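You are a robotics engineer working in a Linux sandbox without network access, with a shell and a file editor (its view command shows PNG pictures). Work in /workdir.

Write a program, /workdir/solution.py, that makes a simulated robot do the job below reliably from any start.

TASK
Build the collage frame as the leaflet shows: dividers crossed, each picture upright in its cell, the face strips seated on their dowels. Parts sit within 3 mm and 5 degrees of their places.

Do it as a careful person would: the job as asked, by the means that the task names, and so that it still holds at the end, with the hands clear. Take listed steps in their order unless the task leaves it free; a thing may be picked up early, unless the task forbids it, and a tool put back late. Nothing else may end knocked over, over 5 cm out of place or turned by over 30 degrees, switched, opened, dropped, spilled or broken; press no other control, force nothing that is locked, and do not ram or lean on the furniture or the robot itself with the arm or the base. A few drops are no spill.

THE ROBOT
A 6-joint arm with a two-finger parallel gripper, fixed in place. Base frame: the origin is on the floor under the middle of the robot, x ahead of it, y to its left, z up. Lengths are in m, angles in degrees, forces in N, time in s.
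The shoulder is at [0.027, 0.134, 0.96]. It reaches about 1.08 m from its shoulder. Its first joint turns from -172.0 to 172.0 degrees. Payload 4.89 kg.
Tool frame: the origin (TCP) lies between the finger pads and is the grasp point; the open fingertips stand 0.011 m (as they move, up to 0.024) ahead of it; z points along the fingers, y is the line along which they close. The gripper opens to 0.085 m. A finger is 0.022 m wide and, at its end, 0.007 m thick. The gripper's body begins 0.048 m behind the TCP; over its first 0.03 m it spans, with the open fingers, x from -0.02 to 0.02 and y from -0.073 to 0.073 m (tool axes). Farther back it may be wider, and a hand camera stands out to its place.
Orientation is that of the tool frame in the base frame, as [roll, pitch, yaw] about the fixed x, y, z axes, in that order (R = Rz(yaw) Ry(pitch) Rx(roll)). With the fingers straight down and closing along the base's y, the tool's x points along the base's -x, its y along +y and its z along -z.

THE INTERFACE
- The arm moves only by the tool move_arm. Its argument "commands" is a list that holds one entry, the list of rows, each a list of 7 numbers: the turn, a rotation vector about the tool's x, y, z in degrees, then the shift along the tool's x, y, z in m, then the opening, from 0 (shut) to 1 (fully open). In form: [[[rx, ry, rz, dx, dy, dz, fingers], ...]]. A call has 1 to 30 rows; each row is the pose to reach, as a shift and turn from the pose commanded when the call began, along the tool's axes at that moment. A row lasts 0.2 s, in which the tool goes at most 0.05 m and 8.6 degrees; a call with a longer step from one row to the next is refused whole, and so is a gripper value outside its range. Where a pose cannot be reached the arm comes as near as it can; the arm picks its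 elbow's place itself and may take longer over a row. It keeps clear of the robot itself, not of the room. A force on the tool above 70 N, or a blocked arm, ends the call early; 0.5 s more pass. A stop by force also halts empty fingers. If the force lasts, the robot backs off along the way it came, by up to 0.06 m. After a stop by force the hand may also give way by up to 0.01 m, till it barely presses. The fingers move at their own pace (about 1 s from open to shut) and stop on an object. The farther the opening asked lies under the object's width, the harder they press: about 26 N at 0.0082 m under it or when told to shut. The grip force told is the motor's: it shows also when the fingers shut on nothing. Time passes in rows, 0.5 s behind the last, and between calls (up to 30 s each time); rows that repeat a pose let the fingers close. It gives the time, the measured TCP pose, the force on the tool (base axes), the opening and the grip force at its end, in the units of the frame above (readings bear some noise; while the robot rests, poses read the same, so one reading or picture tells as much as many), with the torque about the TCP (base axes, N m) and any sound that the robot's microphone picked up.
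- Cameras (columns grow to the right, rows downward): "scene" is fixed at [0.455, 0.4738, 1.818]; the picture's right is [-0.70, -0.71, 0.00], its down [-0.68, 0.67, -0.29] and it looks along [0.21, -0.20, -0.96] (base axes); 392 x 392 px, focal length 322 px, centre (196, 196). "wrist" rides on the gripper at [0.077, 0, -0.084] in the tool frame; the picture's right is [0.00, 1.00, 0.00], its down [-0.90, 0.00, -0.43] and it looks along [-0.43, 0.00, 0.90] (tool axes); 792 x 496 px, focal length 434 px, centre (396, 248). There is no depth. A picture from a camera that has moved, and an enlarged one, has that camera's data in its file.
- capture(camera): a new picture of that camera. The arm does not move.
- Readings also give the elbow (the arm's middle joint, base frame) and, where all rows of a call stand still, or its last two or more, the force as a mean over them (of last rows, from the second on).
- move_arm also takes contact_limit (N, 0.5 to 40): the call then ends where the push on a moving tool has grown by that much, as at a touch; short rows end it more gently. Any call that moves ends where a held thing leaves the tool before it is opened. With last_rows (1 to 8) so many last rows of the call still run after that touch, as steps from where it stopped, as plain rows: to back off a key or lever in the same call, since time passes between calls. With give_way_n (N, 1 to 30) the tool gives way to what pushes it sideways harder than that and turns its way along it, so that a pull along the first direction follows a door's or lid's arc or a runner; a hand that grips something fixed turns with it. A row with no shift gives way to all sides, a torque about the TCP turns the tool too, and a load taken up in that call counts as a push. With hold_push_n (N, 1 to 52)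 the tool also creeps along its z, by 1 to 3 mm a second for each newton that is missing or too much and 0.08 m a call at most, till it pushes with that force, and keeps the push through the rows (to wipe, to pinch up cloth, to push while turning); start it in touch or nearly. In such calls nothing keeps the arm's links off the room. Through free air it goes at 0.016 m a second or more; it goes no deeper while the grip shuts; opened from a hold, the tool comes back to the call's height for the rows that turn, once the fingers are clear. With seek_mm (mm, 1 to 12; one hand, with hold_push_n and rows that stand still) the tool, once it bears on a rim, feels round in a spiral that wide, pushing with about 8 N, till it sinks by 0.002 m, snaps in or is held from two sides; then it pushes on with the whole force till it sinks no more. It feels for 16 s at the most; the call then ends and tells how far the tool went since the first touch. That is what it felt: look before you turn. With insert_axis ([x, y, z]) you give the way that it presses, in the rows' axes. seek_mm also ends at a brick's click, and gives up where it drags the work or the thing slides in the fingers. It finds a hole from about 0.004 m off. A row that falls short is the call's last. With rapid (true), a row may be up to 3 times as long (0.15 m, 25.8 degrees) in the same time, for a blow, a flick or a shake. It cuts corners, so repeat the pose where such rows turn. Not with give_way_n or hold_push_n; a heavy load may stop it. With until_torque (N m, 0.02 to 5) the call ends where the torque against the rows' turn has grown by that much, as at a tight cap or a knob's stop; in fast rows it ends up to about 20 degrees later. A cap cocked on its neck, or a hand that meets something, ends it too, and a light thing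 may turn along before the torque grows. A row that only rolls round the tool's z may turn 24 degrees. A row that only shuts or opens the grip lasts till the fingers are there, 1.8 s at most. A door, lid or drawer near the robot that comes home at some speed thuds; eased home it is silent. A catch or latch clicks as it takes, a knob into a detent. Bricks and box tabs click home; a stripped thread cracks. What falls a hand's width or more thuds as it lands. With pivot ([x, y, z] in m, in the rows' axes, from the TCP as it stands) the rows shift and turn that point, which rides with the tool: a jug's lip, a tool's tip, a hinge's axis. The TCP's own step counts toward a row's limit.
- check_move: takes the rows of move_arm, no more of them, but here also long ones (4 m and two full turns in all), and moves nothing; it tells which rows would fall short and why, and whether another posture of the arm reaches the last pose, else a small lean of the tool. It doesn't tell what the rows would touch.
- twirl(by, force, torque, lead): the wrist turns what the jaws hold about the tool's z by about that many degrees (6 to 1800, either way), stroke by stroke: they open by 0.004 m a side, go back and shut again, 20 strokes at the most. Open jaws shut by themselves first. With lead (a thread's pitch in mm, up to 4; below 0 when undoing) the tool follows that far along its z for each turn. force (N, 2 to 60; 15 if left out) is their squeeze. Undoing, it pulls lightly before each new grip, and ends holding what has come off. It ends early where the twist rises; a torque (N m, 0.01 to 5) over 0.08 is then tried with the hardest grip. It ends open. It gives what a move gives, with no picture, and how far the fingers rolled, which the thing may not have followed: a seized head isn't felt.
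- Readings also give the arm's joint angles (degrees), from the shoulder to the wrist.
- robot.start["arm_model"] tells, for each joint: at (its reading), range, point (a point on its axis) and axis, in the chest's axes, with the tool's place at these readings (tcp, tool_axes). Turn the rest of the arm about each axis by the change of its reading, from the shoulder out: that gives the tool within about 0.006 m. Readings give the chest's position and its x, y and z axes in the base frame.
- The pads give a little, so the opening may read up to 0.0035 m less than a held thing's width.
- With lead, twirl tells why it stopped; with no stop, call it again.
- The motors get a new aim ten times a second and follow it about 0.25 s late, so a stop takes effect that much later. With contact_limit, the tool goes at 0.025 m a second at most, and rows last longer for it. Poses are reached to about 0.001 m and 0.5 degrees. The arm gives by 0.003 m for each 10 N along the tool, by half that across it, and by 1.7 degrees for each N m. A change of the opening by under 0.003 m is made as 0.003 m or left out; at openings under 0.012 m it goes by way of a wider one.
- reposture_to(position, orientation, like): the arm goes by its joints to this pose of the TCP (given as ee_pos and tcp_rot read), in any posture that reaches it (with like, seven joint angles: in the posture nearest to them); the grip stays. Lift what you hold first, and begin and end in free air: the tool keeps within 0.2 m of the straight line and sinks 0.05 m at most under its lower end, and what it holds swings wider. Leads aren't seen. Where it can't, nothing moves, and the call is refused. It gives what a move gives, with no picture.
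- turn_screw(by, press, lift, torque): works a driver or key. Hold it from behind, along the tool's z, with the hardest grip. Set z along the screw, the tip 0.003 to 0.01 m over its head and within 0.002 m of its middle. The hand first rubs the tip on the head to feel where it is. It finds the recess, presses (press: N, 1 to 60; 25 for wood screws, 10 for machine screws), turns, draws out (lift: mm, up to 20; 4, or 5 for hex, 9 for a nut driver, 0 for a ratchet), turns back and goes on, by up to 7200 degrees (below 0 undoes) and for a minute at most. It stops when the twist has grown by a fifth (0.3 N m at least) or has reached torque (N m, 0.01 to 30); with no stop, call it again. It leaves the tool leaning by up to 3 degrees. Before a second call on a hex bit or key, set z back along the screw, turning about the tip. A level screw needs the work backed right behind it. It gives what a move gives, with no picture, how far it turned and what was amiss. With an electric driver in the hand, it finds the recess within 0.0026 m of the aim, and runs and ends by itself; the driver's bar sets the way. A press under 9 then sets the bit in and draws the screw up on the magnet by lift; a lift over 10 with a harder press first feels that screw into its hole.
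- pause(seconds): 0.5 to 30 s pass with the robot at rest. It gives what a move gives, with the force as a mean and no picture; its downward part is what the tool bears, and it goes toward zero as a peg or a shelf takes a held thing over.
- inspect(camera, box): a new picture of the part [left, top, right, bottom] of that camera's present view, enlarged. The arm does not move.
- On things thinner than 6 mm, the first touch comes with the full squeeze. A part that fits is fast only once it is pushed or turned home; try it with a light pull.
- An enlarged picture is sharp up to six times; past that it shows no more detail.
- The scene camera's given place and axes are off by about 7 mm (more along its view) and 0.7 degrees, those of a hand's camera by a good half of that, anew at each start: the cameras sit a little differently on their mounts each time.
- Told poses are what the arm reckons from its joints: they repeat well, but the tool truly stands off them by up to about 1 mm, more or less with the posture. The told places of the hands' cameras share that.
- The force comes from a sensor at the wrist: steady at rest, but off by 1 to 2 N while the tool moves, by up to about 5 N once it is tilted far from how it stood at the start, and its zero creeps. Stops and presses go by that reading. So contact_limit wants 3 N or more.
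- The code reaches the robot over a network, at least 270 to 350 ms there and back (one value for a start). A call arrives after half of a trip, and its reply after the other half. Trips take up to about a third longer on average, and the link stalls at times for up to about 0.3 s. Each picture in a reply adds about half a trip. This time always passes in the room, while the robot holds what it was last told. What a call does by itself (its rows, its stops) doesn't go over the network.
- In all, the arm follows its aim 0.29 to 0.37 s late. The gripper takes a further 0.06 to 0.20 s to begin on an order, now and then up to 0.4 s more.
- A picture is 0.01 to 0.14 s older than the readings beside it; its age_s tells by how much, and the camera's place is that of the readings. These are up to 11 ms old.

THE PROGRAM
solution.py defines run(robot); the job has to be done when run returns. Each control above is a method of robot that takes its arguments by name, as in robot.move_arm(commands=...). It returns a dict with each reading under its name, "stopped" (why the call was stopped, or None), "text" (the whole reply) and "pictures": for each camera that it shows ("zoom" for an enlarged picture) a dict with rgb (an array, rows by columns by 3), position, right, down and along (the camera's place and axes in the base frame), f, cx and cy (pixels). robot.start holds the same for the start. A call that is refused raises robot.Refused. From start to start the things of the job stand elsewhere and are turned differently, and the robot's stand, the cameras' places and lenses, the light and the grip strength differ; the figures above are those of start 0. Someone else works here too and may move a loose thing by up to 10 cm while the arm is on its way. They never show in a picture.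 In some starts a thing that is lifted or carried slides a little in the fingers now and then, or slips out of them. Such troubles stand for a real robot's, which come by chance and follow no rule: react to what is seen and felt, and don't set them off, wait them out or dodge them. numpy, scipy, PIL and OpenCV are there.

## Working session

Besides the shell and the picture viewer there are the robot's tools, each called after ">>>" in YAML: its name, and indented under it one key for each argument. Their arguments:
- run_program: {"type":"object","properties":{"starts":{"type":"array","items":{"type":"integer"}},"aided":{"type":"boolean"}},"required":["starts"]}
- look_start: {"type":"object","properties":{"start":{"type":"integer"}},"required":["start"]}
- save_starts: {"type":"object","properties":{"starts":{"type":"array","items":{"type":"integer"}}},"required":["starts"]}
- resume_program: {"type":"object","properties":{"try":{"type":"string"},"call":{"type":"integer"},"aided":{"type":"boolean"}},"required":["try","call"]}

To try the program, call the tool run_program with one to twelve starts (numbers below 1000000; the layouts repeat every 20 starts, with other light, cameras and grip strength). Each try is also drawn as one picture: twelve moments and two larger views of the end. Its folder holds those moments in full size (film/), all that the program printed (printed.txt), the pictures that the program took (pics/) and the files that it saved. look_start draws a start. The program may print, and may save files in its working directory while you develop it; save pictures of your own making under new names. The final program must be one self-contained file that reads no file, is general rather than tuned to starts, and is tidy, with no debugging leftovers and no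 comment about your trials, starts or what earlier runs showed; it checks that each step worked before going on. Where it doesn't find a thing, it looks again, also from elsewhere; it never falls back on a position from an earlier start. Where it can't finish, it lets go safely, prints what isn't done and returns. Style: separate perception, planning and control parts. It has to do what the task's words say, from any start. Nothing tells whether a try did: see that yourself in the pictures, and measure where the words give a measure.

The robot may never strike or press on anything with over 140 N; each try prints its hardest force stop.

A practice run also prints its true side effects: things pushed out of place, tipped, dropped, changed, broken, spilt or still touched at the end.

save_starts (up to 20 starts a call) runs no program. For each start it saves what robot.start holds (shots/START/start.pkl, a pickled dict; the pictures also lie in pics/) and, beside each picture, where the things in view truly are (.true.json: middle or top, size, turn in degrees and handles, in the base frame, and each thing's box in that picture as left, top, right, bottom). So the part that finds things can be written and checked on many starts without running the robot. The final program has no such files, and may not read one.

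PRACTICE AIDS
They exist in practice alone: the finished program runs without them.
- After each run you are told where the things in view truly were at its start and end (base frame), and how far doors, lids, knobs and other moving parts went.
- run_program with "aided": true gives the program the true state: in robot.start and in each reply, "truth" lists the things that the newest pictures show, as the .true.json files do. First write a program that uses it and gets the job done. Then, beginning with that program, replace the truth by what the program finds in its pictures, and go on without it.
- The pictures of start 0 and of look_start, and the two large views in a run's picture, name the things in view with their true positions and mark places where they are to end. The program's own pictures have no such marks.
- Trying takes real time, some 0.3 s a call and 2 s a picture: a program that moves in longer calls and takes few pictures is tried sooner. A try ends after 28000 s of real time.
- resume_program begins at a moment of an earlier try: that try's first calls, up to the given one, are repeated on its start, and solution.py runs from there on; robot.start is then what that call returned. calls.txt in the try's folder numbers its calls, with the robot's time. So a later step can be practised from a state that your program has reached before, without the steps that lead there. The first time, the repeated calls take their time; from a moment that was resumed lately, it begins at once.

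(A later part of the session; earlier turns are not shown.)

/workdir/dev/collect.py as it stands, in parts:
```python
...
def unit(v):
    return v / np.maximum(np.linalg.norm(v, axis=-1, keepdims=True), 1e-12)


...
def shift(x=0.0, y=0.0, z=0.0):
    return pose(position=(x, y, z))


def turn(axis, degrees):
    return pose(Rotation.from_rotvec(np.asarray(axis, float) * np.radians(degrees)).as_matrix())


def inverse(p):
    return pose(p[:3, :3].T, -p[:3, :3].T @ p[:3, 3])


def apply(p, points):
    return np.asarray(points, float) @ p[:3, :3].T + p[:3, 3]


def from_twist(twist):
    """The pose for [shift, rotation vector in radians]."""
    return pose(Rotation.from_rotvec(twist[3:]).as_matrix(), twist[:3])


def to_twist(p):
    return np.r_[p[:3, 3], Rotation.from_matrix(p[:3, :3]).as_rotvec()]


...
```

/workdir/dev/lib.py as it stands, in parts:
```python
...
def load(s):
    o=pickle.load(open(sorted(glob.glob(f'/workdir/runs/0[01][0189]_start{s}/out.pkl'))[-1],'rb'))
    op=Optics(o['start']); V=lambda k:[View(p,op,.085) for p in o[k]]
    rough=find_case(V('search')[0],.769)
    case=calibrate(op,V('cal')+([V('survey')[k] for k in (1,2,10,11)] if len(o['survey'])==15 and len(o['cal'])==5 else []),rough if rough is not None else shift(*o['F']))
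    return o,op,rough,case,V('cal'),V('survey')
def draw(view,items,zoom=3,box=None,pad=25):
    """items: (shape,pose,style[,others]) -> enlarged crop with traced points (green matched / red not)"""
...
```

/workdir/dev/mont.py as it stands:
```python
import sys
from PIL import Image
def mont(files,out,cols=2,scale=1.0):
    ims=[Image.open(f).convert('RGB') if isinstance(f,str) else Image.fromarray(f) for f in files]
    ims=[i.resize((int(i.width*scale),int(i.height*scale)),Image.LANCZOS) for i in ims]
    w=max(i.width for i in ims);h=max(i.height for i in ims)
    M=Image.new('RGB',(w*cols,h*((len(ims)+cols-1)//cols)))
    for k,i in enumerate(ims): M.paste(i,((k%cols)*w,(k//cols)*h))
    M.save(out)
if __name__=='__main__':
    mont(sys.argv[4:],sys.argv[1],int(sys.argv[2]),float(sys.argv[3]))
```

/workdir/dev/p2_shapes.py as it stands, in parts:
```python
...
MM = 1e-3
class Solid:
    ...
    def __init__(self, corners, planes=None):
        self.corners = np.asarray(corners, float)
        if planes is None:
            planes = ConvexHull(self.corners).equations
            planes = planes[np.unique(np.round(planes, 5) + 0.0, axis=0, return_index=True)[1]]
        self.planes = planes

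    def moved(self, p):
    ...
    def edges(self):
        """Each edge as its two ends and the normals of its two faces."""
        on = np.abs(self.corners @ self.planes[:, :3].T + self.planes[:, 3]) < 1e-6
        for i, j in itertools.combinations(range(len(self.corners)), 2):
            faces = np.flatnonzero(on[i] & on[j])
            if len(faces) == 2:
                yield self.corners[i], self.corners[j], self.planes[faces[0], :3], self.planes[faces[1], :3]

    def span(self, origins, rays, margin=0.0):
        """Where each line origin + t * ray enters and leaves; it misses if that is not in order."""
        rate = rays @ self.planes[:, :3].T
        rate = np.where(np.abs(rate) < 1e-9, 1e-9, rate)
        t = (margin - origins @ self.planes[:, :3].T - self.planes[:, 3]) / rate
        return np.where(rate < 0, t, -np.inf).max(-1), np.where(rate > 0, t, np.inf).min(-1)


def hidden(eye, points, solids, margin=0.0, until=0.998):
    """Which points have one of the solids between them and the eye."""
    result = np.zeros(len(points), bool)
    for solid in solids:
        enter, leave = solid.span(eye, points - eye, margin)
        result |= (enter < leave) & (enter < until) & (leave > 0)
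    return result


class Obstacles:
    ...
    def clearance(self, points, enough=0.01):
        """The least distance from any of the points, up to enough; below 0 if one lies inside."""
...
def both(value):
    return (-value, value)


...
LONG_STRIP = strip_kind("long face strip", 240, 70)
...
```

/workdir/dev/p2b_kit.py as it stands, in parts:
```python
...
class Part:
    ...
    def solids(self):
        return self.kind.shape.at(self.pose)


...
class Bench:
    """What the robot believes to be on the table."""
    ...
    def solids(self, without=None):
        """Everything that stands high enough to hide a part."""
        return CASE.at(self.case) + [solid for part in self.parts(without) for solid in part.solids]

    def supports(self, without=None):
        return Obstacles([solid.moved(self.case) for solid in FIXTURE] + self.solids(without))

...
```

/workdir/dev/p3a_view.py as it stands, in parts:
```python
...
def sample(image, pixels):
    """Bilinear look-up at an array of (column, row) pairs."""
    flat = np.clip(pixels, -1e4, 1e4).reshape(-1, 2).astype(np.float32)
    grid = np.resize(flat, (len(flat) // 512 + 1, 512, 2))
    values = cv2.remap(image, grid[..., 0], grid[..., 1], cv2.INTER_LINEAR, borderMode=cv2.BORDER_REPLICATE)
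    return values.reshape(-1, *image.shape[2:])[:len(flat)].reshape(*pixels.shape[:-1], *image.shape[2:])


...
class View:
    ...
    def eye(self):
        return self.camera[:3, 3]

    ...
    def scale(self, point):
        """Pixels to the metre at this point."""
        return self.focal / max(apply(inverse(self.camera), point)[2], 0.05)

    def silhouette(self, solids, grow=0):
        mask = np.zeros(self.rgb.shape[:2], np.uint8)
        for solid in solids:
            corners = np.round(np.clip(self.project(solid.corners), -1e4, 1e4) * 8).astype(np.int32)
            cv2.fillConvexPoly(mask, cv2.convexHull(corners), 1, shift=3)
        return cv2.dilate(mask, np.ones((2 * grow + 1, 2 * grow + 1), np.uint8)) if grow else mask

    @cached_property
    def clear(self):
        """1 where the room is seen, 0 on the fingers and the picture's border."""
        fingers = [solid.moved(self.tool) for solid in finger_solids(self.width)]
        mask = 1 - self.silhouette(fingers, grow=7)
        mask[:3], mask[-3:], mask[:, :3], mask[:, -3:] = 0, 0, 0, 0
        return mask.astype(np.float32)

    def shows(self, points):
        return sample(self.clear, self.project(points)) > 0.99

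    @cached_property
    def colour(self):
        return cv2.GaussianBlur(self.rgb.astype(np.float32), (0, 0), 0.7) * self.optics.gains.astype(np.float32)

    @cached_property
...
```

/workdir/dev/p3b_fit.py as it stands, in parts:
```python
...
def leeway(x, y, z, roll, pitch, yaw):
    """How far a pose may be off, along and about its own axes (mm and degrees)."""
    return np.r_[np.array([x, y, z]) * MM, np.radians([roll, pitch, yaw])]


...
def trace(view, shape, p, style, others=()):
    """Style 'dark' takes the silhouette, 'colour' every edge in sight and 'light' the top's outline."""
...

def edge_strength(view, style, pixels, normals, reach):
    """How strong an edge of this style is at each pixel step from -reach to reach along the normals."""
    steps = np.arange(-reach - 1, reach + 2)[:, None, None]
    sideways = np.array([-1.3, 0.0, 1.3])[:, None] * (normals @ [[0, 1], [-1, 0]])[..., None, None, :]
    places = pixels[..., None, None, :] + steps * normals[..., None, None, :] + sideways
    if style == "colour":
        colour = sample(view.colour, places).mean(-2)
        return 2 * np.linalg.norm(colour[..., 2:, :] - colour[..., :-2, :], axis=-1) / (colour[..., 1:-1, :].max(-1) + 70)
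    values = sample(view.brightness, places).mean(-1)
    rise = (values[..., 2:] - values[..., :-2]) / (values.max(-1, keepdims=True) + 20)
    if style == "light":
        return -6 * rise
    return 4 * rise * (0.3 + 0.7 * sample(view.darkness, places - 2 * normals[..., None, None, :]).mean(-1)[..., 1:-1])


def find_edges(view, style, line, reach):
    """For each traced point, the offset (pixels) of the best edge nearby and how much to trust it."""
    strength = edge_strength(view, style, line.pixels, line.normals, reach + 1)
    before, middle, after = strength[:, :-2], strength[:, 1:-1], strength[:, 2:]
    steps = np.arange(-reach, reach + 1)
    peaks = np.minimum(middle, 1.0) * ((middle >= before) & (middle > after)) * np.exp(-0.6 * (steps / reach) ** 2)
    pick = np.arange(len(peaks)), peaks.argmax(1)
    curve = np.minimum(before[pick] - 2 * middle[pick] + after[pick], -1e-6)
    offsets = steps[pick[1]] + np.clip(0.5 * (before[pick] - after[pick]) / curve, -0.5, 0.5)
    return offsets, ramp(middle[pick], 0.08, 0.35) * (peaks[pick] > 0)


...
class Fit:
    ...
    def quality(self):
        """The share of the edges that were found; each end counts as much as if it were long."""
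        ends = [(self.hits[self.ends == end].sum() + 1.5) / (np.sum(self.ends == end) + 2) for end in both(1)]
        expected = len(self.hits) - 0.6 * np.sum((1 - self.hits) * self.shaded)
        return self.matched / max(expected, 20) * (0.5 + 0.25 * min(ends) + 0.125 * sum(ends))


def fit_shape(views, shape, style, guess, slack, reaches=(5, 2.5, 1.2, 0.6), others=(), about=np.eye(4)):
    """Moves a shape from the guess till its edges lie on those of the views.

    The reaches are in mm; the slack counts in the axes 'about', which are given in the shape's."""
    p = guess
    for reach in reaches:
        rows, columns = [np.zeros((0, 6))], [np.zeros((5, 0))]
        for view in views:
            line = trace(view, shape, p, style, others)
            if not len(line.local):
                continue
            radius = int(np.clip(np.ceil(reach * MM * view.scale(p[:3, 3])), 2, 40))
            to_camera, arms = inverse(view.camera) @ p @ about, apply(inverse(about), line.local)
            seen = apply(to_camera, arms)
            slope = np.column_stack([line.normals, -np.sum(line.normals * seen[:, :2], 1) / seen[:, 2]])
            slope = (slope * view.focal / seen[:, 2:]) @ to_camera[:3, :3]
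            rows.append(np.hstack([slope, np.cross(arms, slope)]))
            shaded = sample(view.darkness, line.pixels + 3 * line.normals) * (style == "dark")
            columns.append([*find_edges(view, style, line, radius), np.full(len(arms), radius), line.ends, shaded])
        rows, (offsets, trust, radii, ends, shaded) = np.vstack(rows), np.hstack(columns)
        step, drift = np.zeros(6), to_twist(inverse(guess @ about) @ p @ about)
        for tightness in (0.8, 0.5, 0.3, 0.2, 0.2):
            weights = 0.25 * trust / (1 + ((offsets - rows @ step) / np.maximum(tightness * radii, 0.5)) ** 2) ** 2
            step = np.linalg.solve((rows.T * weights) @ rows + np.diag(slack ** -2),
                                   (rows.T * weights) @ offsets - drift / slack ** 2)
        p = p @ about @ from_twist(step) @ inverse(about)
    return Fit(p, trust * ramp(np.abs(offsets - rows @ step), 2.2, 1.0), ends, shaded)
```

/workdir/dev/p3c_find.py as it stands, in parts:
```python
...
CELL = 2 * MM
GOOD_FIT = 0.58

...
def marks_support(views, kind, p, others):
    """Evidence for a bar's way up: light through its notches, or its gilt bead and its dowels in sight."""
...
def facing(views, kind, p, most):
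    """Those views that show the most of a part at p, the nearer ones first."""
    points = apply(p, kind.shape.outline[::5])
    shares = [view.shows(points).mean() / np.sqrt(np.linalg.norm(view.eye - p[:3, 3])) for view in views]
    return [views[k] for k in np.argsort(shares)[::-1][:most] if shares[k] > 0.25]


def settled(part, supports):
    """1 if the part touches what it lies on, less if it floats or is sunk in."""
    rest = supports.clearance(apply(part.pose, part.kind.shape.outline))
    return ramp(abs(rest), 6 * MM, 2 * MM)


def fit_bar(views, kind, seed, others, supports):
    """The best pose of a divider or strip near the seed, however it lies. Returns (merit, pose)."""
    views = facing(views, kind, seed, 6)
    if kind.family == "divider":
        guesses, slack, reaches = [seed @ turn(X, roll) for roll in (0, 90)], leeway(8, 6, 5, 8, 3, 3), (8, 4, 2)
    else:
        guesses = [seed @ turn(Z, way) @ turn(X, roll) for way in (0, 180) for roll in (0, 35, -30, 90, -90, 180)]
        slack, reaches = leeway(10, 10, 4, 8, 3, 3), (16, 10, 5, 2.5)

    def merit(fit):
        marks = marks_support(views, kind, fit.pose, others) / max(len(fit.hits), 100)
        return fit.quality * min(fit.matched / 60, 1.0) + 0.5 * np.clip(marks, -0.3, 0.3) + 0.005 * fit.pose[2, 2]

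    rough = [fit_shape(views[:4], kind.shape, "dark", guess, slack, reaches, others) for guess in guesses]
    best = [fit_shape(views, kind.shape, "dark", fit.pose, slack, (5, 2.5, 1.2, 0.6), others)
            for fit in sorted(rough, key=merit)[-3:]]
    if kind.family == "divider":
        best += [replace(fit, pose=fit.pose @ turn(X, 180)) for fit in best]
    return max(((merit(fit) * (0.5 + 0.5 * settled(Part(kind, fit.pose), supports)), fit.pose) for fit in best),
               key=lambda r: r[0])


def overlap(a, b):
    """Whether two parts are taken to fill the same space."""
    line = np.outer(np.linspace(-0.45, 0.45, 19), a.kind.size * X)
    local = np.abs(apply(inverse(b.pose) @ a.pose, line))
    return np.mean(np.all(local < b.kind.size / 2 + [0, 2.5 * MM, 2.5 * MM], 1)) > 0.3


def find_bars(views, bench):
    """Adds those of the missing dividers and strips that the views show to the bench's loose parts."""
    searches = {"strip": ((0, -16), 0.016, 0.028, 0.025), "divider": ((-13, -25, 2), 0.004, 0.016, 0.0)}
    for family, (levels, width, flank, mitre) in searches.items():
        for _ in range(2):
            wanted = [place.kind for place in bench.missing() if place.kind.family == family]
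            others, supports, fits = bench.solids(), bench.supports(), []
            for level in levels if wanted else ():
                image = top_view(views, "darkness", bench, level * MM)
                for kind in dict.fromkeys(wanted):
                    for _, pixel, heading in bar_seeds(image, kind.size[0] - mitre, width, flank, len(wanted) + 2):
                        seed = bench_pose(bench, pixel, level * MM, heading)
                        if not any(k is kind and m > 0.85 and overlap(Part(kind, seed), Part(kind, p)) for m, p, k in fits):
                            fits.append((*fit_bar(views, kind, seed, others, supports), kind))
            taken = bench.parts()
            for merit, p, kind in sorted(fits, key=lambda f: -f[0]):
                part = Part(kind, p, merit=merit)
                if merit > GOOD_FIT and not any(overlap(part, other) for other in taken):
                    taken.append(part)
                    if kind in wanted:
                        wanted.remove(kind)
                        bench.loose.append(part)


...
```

View /workdir/v/b.png

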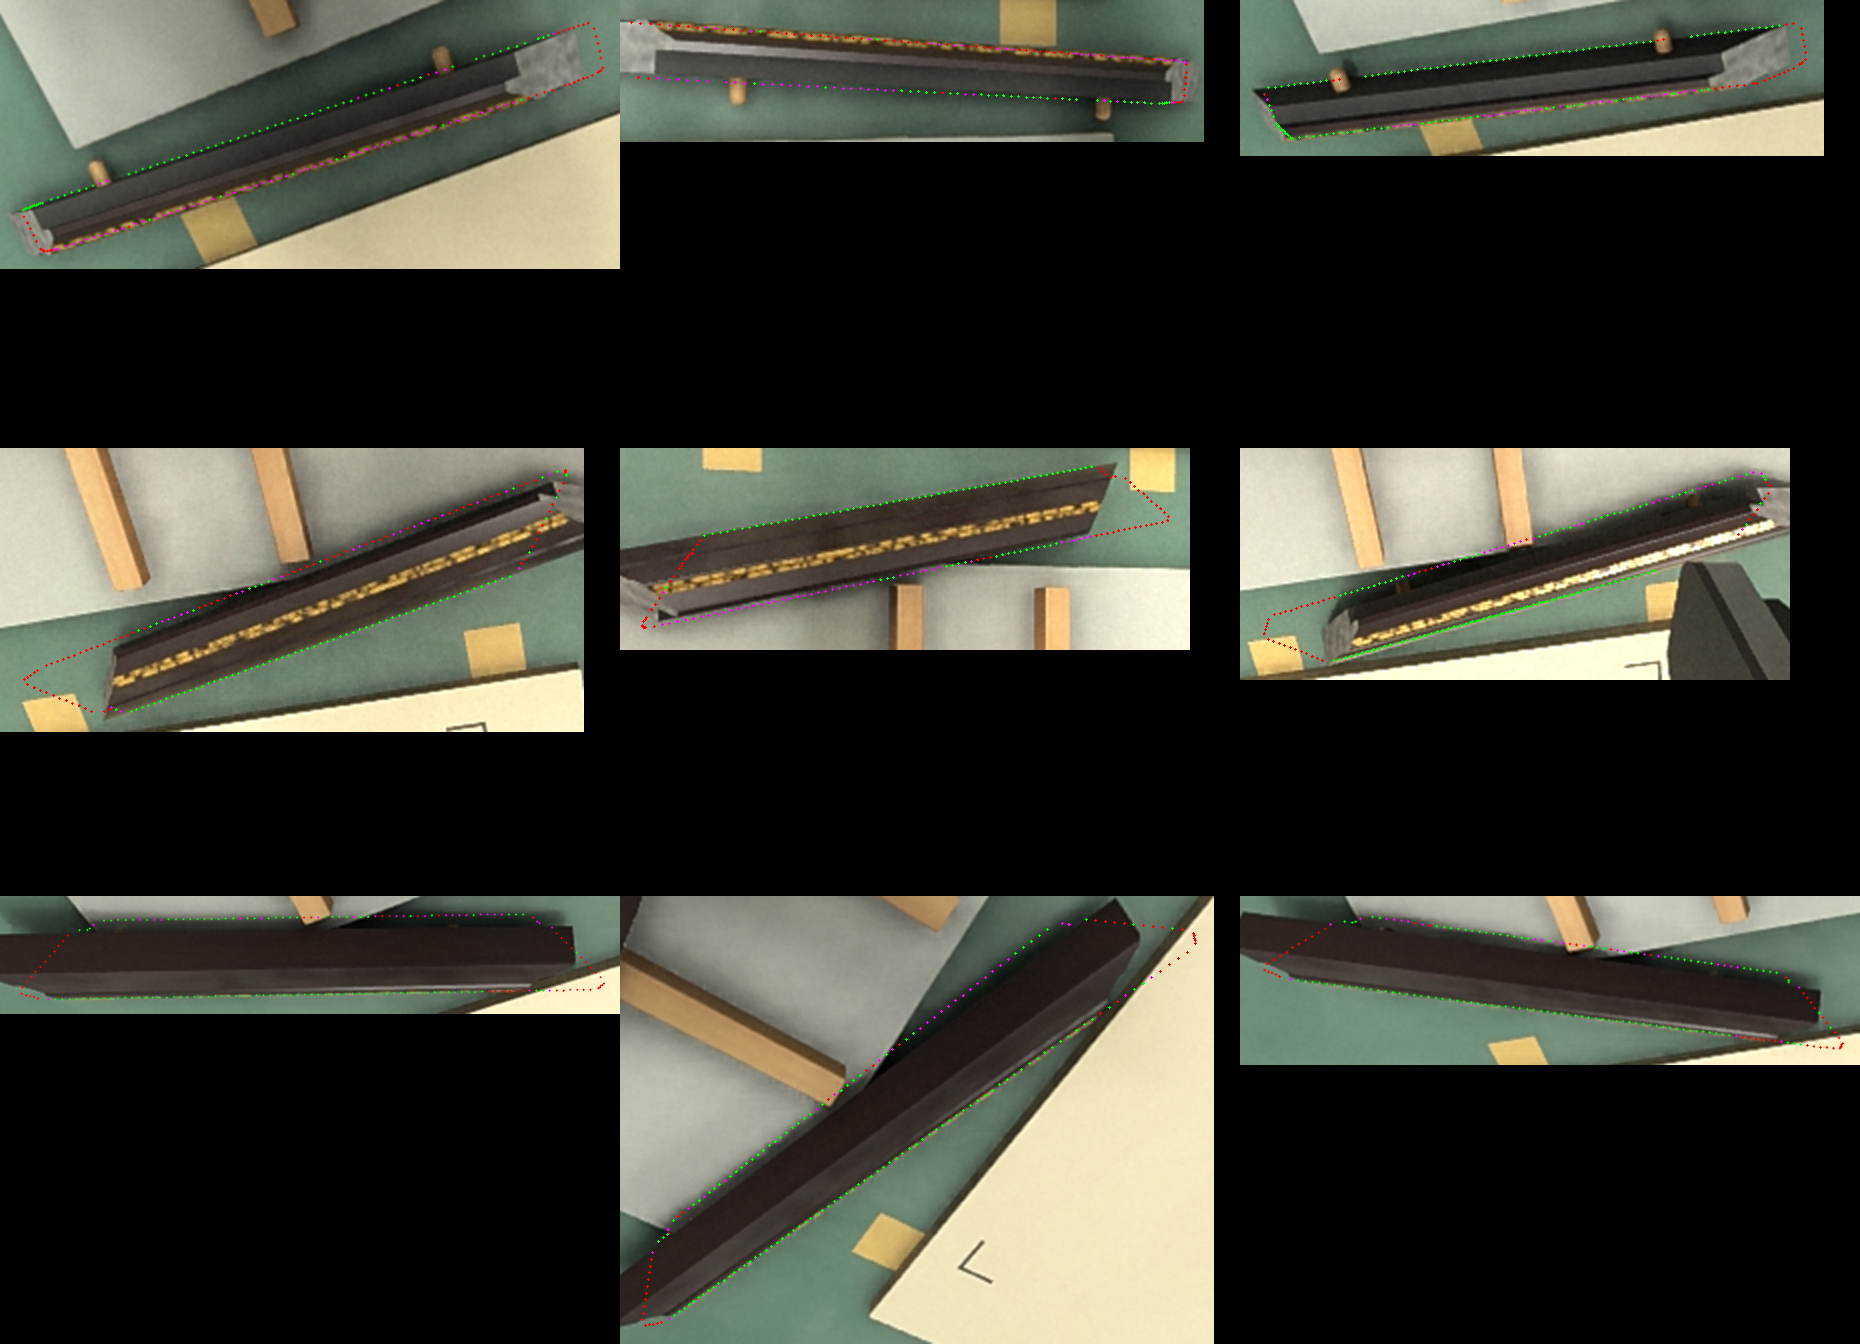

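```bash
cd /workdir; python3 - <<'E'
s=open('dev/p3b_fit.py').read()
a=s.index('def edge_strength('); b=s.index('def find_edges(')
s=s[:a]+'''def edge_strength(view, style, line, reach):
    """How strong an edge of this style is at each pixel step from -reach to reach along the normals."""
    steps = np.arange(-reach - 4, reach + 5)[:, None, None]
    normals = line.normals[:, None, None]
    places = line.pixels[:, None, None] + steps * normals + np.array([[-1.3], [0.0], [1.3]]) * (normals @ [[0, 1], [-1, 0]])
    if style != "light":
        colour = sample(view.colour, places).mean(2)
        change = 2 * np.linalg.norm(colour[:, 2:] - colour[:, :-2], axis=-1) / (colour[:, 1:-1].max(-1) + 70)
    if style != "colour":
        values = sample(view.brightness, places).mean(2)
        rise = (values[:, 2:] - values[:, :-2]) / (ndimage.maximum_filter1d(values, 9)[:, 1:-1] + 30)
    if style == "dark":
        inside = sample(view.darkness, places - 2 * normals).mean(2)[:, 1:-1]
        change = np.maximum(4 * rise * (0.3 + 0.7 * inside), np.where(line.ends, 0.9, 0.3)[:, None] * change)
    elif style == "light":
        change = np.maximum(-6 * rise, 0)
    # The edges of things are sharp, those of shadows are soft.
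    return change[:, 3:-3] - (0.5 if style == "dark" else 0.25) * (change[:, :-6] + change[:, 6:])


'''+s[b:]
s=s.replace("edge_strength(view, style, line.pixels, line.normals, reach + 1)","edge_strength(view, style, line, reach + 1)")
open('dev/p3b_fit.py','w').write(s)
E
python3 /tmp/a.py
```

```text
16 truth [ -1. 188.  -5.] 0.0 0
   from truth 0.94 [ -0. 188.  -0.] 2
   0 0.68 [  2. 179.   0.] 2.0 -> 0.96 [ -0. 188.  -1.] 2
   -16 0.65 [ -2. 185. -16.] 2.0 -> 0.27 [  1. 188.  -8.] 176
16 truth [-75. 410.  -5.] 10.0 1
   from truth 0.93 [-75. 410.  -1.] 1
   0 0.72 [-74. 404.   0.] 12.0 -> 0.93 [-75. 410.  -1.] 1
   -16 0.66 [-85. 402. -16.] 10.0 -> 0.16 [-80. 409. -10.] 14
3 truth [  1. 189.  -5.] 0.0 0
   from truth 0.92 [  0. 188.  -0.] 1
   0 0.68 [ -1. 179.   0.] 4.0 -> 0.92 [  0. 188.  -0.] 1
   -16 0.63 [ -2. 185. -16.] 2.0 -> 0.27 [  1. 188.  -8.] 176
3 truth [ 55. 455. -14.] 177.0 90
   from truth 0.43 [ 48. 458. -13.] 86
   0 0.67 [ 44. 452.   0.] 178.0 -> 0.42 [ 46. 457. -13.] 84
   -16 0.73 [ 54. 455. -16.] 178.0 -> 0.43 [ 48. 458. -13.] 86
10 truth [-44. 434. -11.] -168.0 38
   from truth 0.4 [-28. 442. -13.] 175
   0 0.66 [-50. 424.   0.] 10.0 -> 0.41 [-67. 434. -11.] 175
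   -16 0.72 [-52. 434. -16.] 8.0 -> 0.24 [-38. 441. -20.] 175
15 truth [ 55. 433. -13.] -21.0 28
   from truth 0.7 [ 56. 436. -10.] 26
   0 0.77 [ 66. 418.   0.] 162.0 -> 0.47 [ 55. 434. -10.] 23
   -16 0.75 [ 85. 424. -16.] 162.0 -> 0.4 [ 55. 433. -10.] 19
```

```bash
cd /workdir; cat > /tmp/a.py <<'E'
exec(open('/workdir/dev/lib.py').read())
ims=[]
for s in (3,10,15,11):
    o,op,rough,case,cal,sv=load(s); sv=sv+cal
    b=Bench(case); others=b.solids(); sup=b.supports(); kind=LONG_STRIP
    for t in [t for t in o['start']['truth'] if t['name']==kind.name and t['tilt']>20]:
        c=np.array(t['centre']); p=shift(*c)@turn(Z,t['yaw'])@turn(X,t['tilt'])@shift(z=.0045); vs=facing(sv,kind,p,6)
        f=fit_shape(vs,kind.shape,'dark',p,leeway(10,10,4,8,3,3),(2.5,1.2,.6),others)
        print(s,t['tilt'],f.quality.round(2),f.hits.mean().round(2),[f.hits[f.ends==e].mean().round(2) for e in (-1,1)],to_twist(inverse(p)@f.pose)*[1e3,1e3,1e3,57,57,57],marks_support(vs,kind,f.pose,others)/len(f.hits),sup.clearance(apply(f.pose,kind.shape.outline)))
        for v in vs[:3]:
            im=draw(v,[(kind.shape,f.pose,'dark',others)],2,pad=10)
            ims.append(np.ascontiguousarray(np.rot90(im)) if im.shape[0]>im.shape[1] else im)
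mont([cv2.resize(i,None,fx=min(1,620/max(i.shape)),fy=min(1,620/max(i.shape)))[:300] for i in ims if i is not None],'v/b.png',3,1)
E
python3 /tmp/a.py
```

```text
3 90 0.5 0.67 [np.float64(0.32), np.float64(0.61)] [-0.2862 -0.5991 -0.0287  2.7708  0.137   0.2587] 0.13681988 -0.001353677367076922
10 38 0.65 0.69 [np.float64(0.82), np.float64(0.59)] [ 0.2516 -0.8301  0.0005 -1.7632 -2.444   1.7385] 0.31060576 -0.002186167364371827
15 28 0.32 0.45 [np.float64(0.38), np.float64(0.13)] [ 0.2217  0.2474 -0.4841 -1.3656 -2.0536 -0.4447] -0.21819112 -0.0065589586432730496
11 180 0.76 0.64 [np.float64(0.95), np.float64(0.93)] [ 0.4465  0.7314  0.6763  1.5534 -0.2624 -0.2519] 0.07833675 -0.0014986914970877008
```

View /workdir/v/b.png

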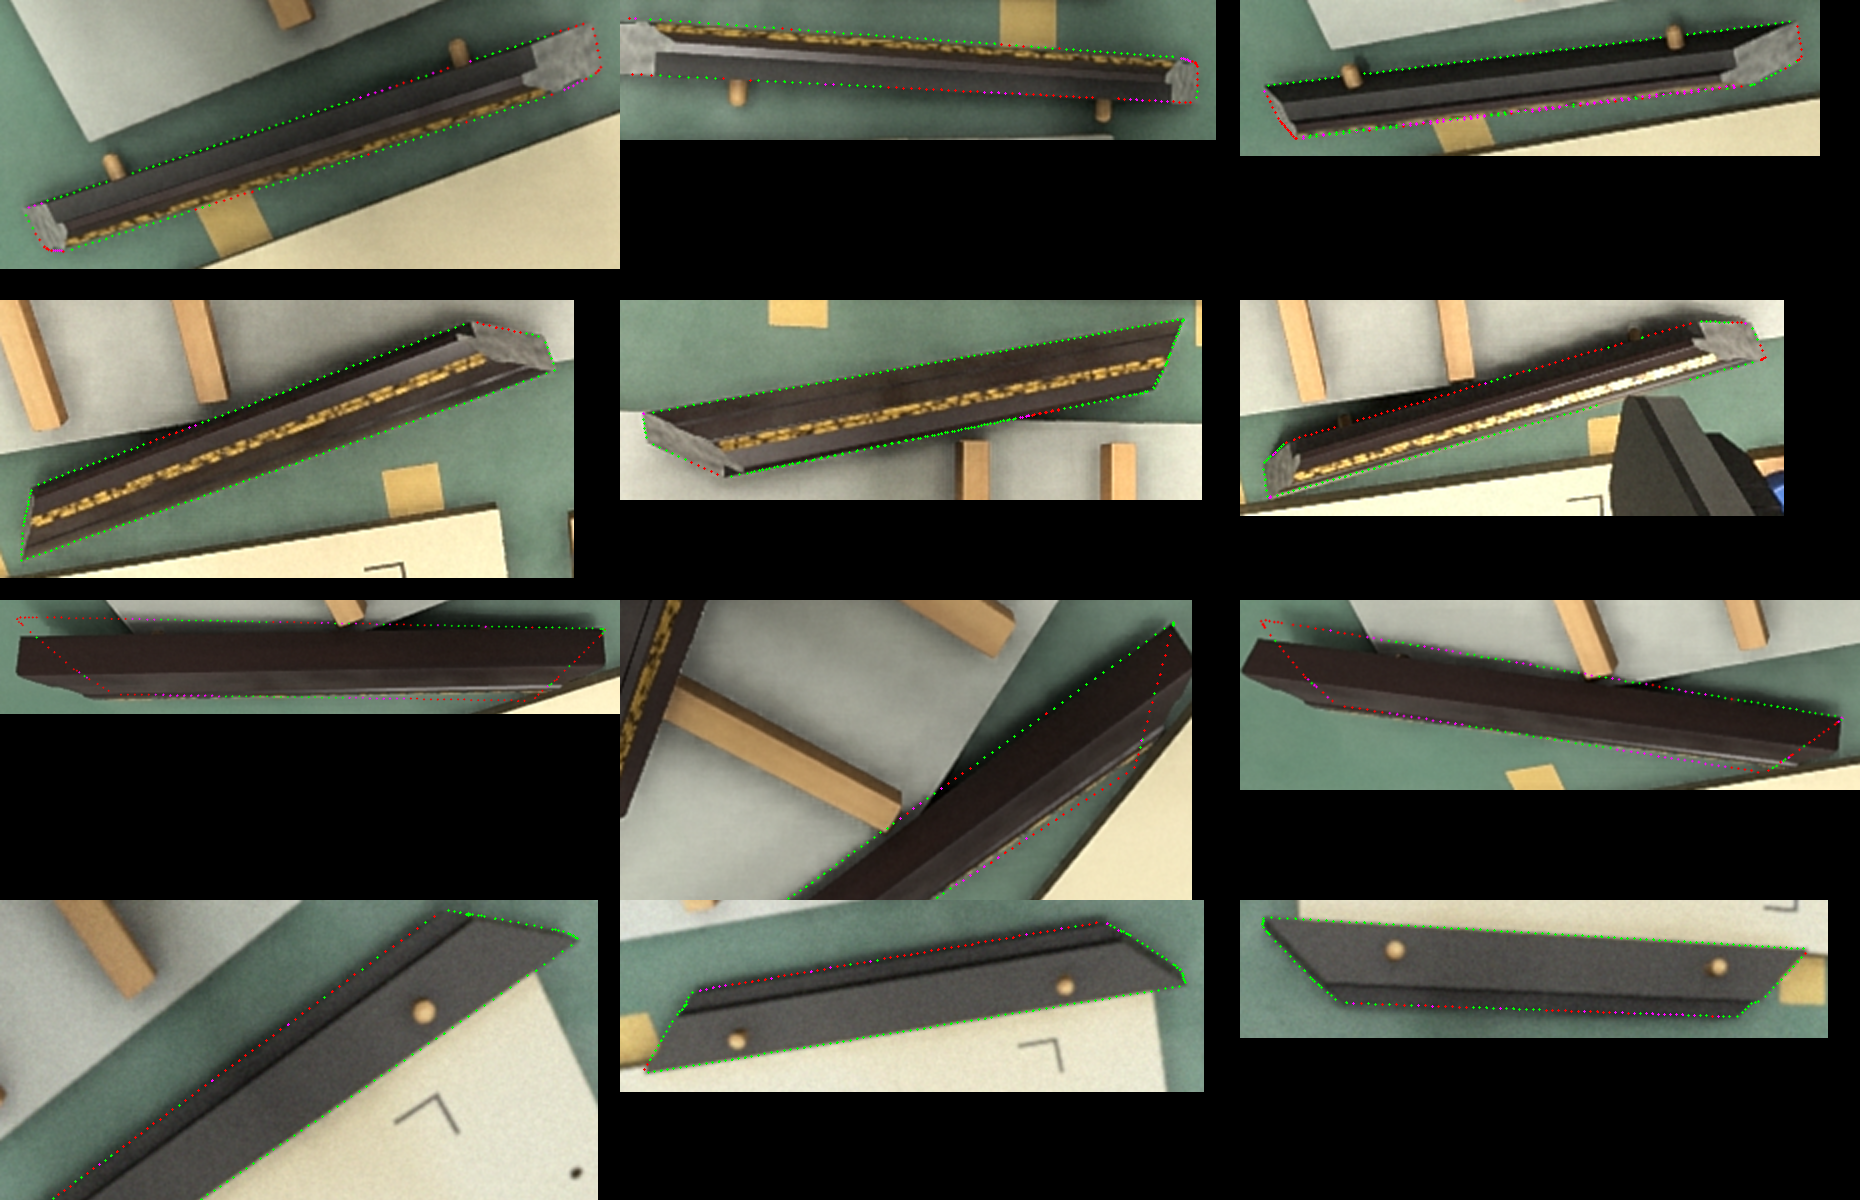

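```bash
cd /workdir; python3 - <<'E'
def sub(f,a,b,n=1):
    s=open(f).read(); assert a in s,(f,a); open(f,'w').write(s.replace(a,b,n))
sub('dev/p3b_fit.py',"""        change = np.maximum(4 * rise * (0.3 + 0.7 * inside), np.where(line.ends, 0.9, 0.3)[:, None] * change)
""","""        green = sample(view.greenness, places).mean(2)
        change = np.maximum.reduce([4 * rise * (0.3 + 0.7 * inside), np.where(line.ends, 0.9, 0.3)[:, None] * change,
                                    14 * (green[:, 2:] - green[:, :-2])])
""")
sub('dev/p3a_view.py',"""    @cached_property
    def darkness(self):""","""    @cached_property
    def greenness(self):
        \"\"\"About 0.1 on the table's top, in light or shade, and 0 on greys and browns.\"\"\"
        red, green, _ = np.moveaxis(cv2.GaussianBlur(self.colour, (0, 0), 0.6), -1, 0)
        return np.clip((green - red) / (green + red + 25), -0.01, 0.15)

    @cached_property
    def darkness(self):""")
s=open('dev/p3c_find.py').read()
a=s.index("    def merit(fit):"); b=s.index('def overlap')
s=s[:a]+'''    def judged(guess, steps, among):
        fit = fit_shape(among, kind.shape, "dark", guess, slack, steps, others)
        ways = [fit.pose, fit.pose @ turn(X, 180)] if kind.family == "divider" else [fit.pose]
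        marks = [np.clip(marks_support(among, kind, p, others) / max(len(fit.hits), 100), -0.3, 0.3) + 0.01 * p[2, 2]
                 for p in ways]
        return fit.quality * min(fit.matched / 60, 1.0) + 0.6 * max(marks), ways[np.argmax(marks)]

    def refined(guess):
        merit, p = judged(guess, (5, 2.5, 1.2, 0.6), views)
        return merit * (0.5 + 0.5 * settled(Part(kind, p), supports)), p

    rough = sorted((judged(guess, reaches, views[:4]) for guess in guesses), key=lambda r: r[0])
    found = sorted((refined(p) for _, p in rough[-3:]), key=lambda r: r[0])
    if 0.33 < found[-1][0] < SURE_FIT:
        nudges = [move for s in both(1) for move in (shift(s * 12 * MM), shift(0, s * 4 * MM), shift(0, 0, s * 4 * MM),
                                                     turn(X, s * 18), turn(Y, s * 3))]
        found += [refined(p @ nudge) for _, p in found[-2:] for nudge in nudges]
    return max(found, key=lambda r: r[0])


'''+s[b:]
s=s.replace("GOOD_FIT = 0.58","GOOD_FIT, SURE_FIT = 0.58, 0.85").replace("m > 0.85 and","m > SURE_FIT and")
open('dev/p3c_find.py','w').write(s)
E
time OMP_NUM_THREADS=1 python3 dev/t_find.py 0 1 2 3 5 7 10 11 12 13 15 16 18 19
```

```text
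0 n=17 rough=True med 1.3 minmerit [0.9, 0.61, 0.72] t 52 8
   short divider m0.61 short divider [0.679, 0.645, 0.756] tilt0 e[ 0.1  0.2 -1.5] dyaw 0.5 dtilt 18.4
1 n=16 rough=True med 1.0 minmerit [0.97, 0.94, 0.59] t 53 6
   MISSED long face strip [0.815, 0.406, 0.764] 0
2 n=17 rough=True med 1.6 minmerit [0.89, 0.78, 0.6] t 49 7
3 n=17 rough=True med 1.2 minmerit [0.92, 0.94, 0.67] t 43 7
5 n=16 rough=True med 1.4 minmerit [0.88, 0.95, 0.73] t 53 6
   MISSED long face strip [0.765, 0.406, 0.764] 0
7 n=17 rough=True med 1.7 minmerit [0.97, 0.94, 0.7] t 46 6
10 n=15 rough=True med 0.8 minmerit [0.93, 0.93, 0.73] t 52 8
   MISSED picture block [0.57, -0.188, 0.758] 0
   MISSED long face strip [0.62, 0.602, 0.759] 38
11 n=17 rough=True med 1.1 minmerit [0.86, 0.92, 0.62] t 47 8
12 n=16 rough=True med 1.5 minmerit [0.95, 0.8, 0.75] t 62 8
   short divider m0.80 short divider [0.687, 0.61, 0.742] tilt90 e[-1.4  0.7  1.2] dyaw 0.2 dtilt -8.4
   MISSED long face strip [0.665, 0.356, 0.764] 0
13 n=15 rough=True med 1.4 minmerit [0.84, 0.89, 0.81] t 55 6
   short face strip m0.89 long face strip [0.787, 0.579, 0.764] tilt0 e[-49.4 -70.5   0.6] dyaw -8.9 dtilt 1.5
   MISSED picture block [0.826, -0.271, 0.756] 16
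   MISSED long face strip [0.765, 0.356, 0.764] 0
15 n=16 rough=True med 1.6 minmerit [0.72, 0.93, 0.71] t 52 6
   MISSED long face strip [0.765, 0.456, 0.764] 0
16 n=17 rough=True med 1.3 minmerit [0.96, 0.87, 0.67] t 48 9
18 n=16 rough=True med 1.4 minmerit [0.86, 0.85, 0.74] t 50 6
   long face strip m0.86 long face strip [0.79, 0.663, 0.76] tilt23 e[-0.9  2.  -0.4] dyaw 0.1 dtilt -9.0
   MISSED long face strip [0.715, 0.406, 0.764] 0
19 n=17 rough=True med 1.5 minmerit [0.89, 0.93, 0.66] t 51 8
real	6m48.494s
user	13m24.826s
sys	0m0.872s
```

```bash
cd /workdir; python3 - <<'E'
def sub(f,a,b,n=1):
    s=open(f).read(); assert a in s,(f,a); open(f,'w').write(s.replace(a,b,n))
s=open('dev/p3b_fit.py').read()
a=s.index('def fit_shape(')
s=s[:a]+'''def slopes(view, line, p, about):
    """How far (pixels) each traced point moves along its normal for a small twist in the axes 'about'."""
    to_camera, arms = inverse(view.camera) @ p @ about, apply(inverse(about), line.local)
    seen = apply(to_camera, arms)
    slope = np.column_stack([line.normals, -np.sum(line.normals * seen[:, :2], 1) / seen[:, 2]])
    slope = (slope * view.focal / seen[:, 2:]) @ to_camera[:3, :3]
    return np.hstack([slope, np.cross(arms, slope)])


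def twists(x=(0,), y=(0,), z=(0,), roll=(0,), pitch=(0,), yaw=(0,)):
    """All combinations of these shifts (mm) and turns (degrees)."""
    return np.array(list(itertools.product(x, y, z, roll, pitch, yaw))) * leeway(1, 1, 1, 1, 1, 1)


def spread(reach, step):
    return step * np.arange(-int(reach / step), int(reach / step) + 1)


def search_shape(views, shape, style, guess, grids, others=(), about=np.eye(4)):
    """Tries all twists of each grid in turn, and returns the pose that lies best on the views' edges."""
    tables = []
    for view in views:
        line = trace(view, shape, guess, style, others)
        if len(line.local):
            rows = slopes(view, line, guess, about)
            reach = int(min(np.abs(rows @ np.vstack(grids).T).max() + 4, 110))
            strength = np.clip(edge_strength(view, style, line, reach), 0, 0.7) * (1 + 2 * np.abs(line.ends))[:, None]
            blur = max(int(0.8 * MM * view.scale(guess[:3, 3])), 1)
            tables.append((rows, reach, ndimage.uniform_filter1d(ndimage.maximum_filter1d(strength, 2 * blur + 1), 3)))
    best = np.zeros(6)
    for grid in grids if tables else ():
        tries = best + grid
        scores = sum(np.take_along_axis(table, np.clip(rows @ tries.T + reach + 0.5, 0, 2 * reach).astype(int), 1).sum(0)
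                     for rows, reach, table in tables)
        best = tries[np.argmax(scores - 20 * np.linalg.norm(tries * [1, 1, 1, 0.05, 0.05, 0.05], axis=1))]
    return guess @ about @ from_twist(best) @ inverse(about)


def fit_shape(views, shape, style, guess, slack, reaches=(2.5, 1.2, 0.6), others=(), about=np.eye(4)):
    """Moves a shape from the guess till its edges lie on those of the views.

    The reaches are in mm; the slack counts in the axes 'about', which are given in the shape's."""
    p = guess
    for reach in reaches:
        rows, columns = [np.zeros((0, 6))], [np.zeros((5, 0))]
        for view in views:
            line = trace(view, shape, p, style, others)
            if len(line.local):
                radius = int(np.clip(np.ceil(reach * MM * view.scale(p[:3, 3])), 2, 40))
                shaded = sample(view.darkness, line.pixels + 3 * line.normals) * (style == "dark")
                rows.append(slopes(view, line, p, about))
                columns.append([*find_edges(view, style, line, radius), np.full(len(shaded), radius), line.ends, shaded])
'''+s[s.index("        rows, (offsets, trust, radii, ends, shaded)"):]
open('dev/p3b_fit.py','w').write(s)
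sub('dev/p3a_view.py','spread','latitude',99)
sub('dev/p2_shapes.py','''    for solid in solids:
        enter, leave = solid.span(eye, points - eye, margin)
''','''    rays = unit(points - eye)
    for solid in solids if len(points) else ():
        offset = solid.middle - eye
        if offset @ offset - (rays @ offset).max() ** 2 > (solid.radius + 2 * MM) ** 2:
            continue
        enter, leave = solid.span(eye, points - eye, margin)
''')
sub('dev/p2_shapes.py','''        self.planes = planes
''','''        self.planes, self.middle = planes, self.corners.mean(0)
        self.radius = np.linalg.norm(self.corners - self.middle, axis=1).max()
''')
s=open('dev/p3c_find.py').read()
a=s.index('def fit_bar('); b=s.index('def overlap')
s=s[:a]+'''ACROSS = twists(y=spread(12, 1.5), z=spread(12, 2), yaw=spread(3, 0.75))
ALONG = twists(x=spread(24, 1.5))
CLOSER = twists(y=spread(2, 1), z=spread(2, 1), roll=spread(12, 6), pitch=spread(4, 1), yaw=spread(0.5, 0.5))
STANCES = {"divider": [turn(X, roll) for roll in (0, 78, 102)],
           "strip": [turn(Z, way) @ turn(X, roll) for way in (0, 180) for roll in (0, 35, -25, -47, 90, 180, -147)]}


def judge_bar(views, kind, guess, others, reaches=(2.5, 1.2, 0.6)):
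    """Fits a divider or strip. Returns (merit, pose)."""
    fit = fit_shape(views, kind.shape, "dark", guess, leeway(5, 4, 4, 8, 3, 3), reaches, others)
    ways = [fit.pose, fit.pose @ turn(X, 180)] if kind.family == "divider" else [fit.pose]
    marks = [np.clip(marks_support(views, kind, p, others) / max(len(fit.hits), 100), -0.3, 0.3) + 0.01 * p[2, 2]
             for p in ways]
    return fit.quality * min(fit.matched / 60, 1.0) + 0.6 * max(marks), ways[np.argmax(marks)]


def fit_bar(views, kind, seed, others, supports):
    """The best pose of a divider or strip near the seed, however it lies. Returns (merit, pose)."""
    views, rough, found = facing(views, kind, seed, 6), [], []
    for stance in STANCES[kind.family]:
        p = search_shape(views[:4], kind.shape, "dark", seed @ stance, (ACROSS, ALONG, CLOSER), others, inverse(stance))
        rough.append(judge_bar(views[:4], kind, p, others, (2.5,)))
    for merit, p in sorted(rough, key=lambda r: -r[0])[:3]:
        if merit > 0.25:
            p = search_shape(views, kind.shape, "dark", p, (ALONG, CLOSER), others)
            merit, p = judge_bar(views, kind, p, others)
        found.append((merit * (0.5 + 0.5 * settled(Part(kind, p), supports)), p))
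    return max(found, key=lambda r: r[0])


'''+s[b:]
s=s.replace('{"strip": ((0, -16), 0.016','{"strip": ((-3, -14), 0.016')
open('dev/p3c_find.py','w').write(s)
E
time OMP_NUM_THREADS=1 python3 dev/t_find.py 0 1 2 3 5 7 10 11 12 13 15 16 18 19
```

```text
0 n=17 rough=True med 1.3 minmerit [0.91, 0.87, 0.72] t 39 4
1 n=17 rough=True med 1.1 minmerit [0.97, 0.94, 0.59] t 38 3
2 n=17 rough=True med 1.6 minmerit [0.89, 0.78, 0.6] t 32 4
3 n=17 rough=True med 1.2 minmerit [0.92, 0.94, 0.67] t 33 4
5 n=17 rough=True med 1.4 minmerit [0.87, 0.95, 0.73] t 33 4
7 n=17 rough=True med 1.7 minmerit [0.91, 0.94, 0.7] t 36 3
10 n=16 rough=True med 0.8 minmerit [0.93, 0.93, 0.73] t 34 5
   MISSED picture block [0.57, -0.188, 0.758] 0
11 n=17 rough=True med 1.2 minmerit [0.86, 0.92, 0.62] t 34 5
12 n=17 rough=True med 1.6 minmerit [0.95, 0.79, 0.75] t 38 5
13 n=16 rough=True med 1.3 minmerit [0.84, 0.89, 0.81] t 36 3
   short face strip m0.88 long face strip [0.787, 0.579, 0.764] tilt0 e[-49.4 -70.5   0.6] dyaw -8.9 dtilt 1.2
   MISSED picture block [0.826, -0.271, 0.756] 16
15 n=17 rough=True med 1.6 minmerit [0.67, 0.93, 0.71] t 37 4
   long face strip m0.67 long face strip [0.82, 0.702, 0.756] tilt28 e[1.9 4.3 5.5] dyaw 179.8 dtilt 123.1
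16 n=17 rough=True med 1.3 minmerit [0.96, 0.87, 0.67] t 34 5
   short divider m0.87 short divider [0.5, 0.435, 0.748] tilt102 e[ 0.5 -1.1 -0.6] dyaw -0.2 dtilt -19.9
18 n=17 rough=True med 1.5 minmerit [0.93, 0.85, 0.74] t 36 4
19 n=16 rough=True med 1.4 minmerit [0.9, 0.93, 0.66] t 45 5
   MISSED short face strip [0.765, 0.381, 0.759] 6
real	4m46.857s
user	9m16.612s
sys	0m1.566s
```

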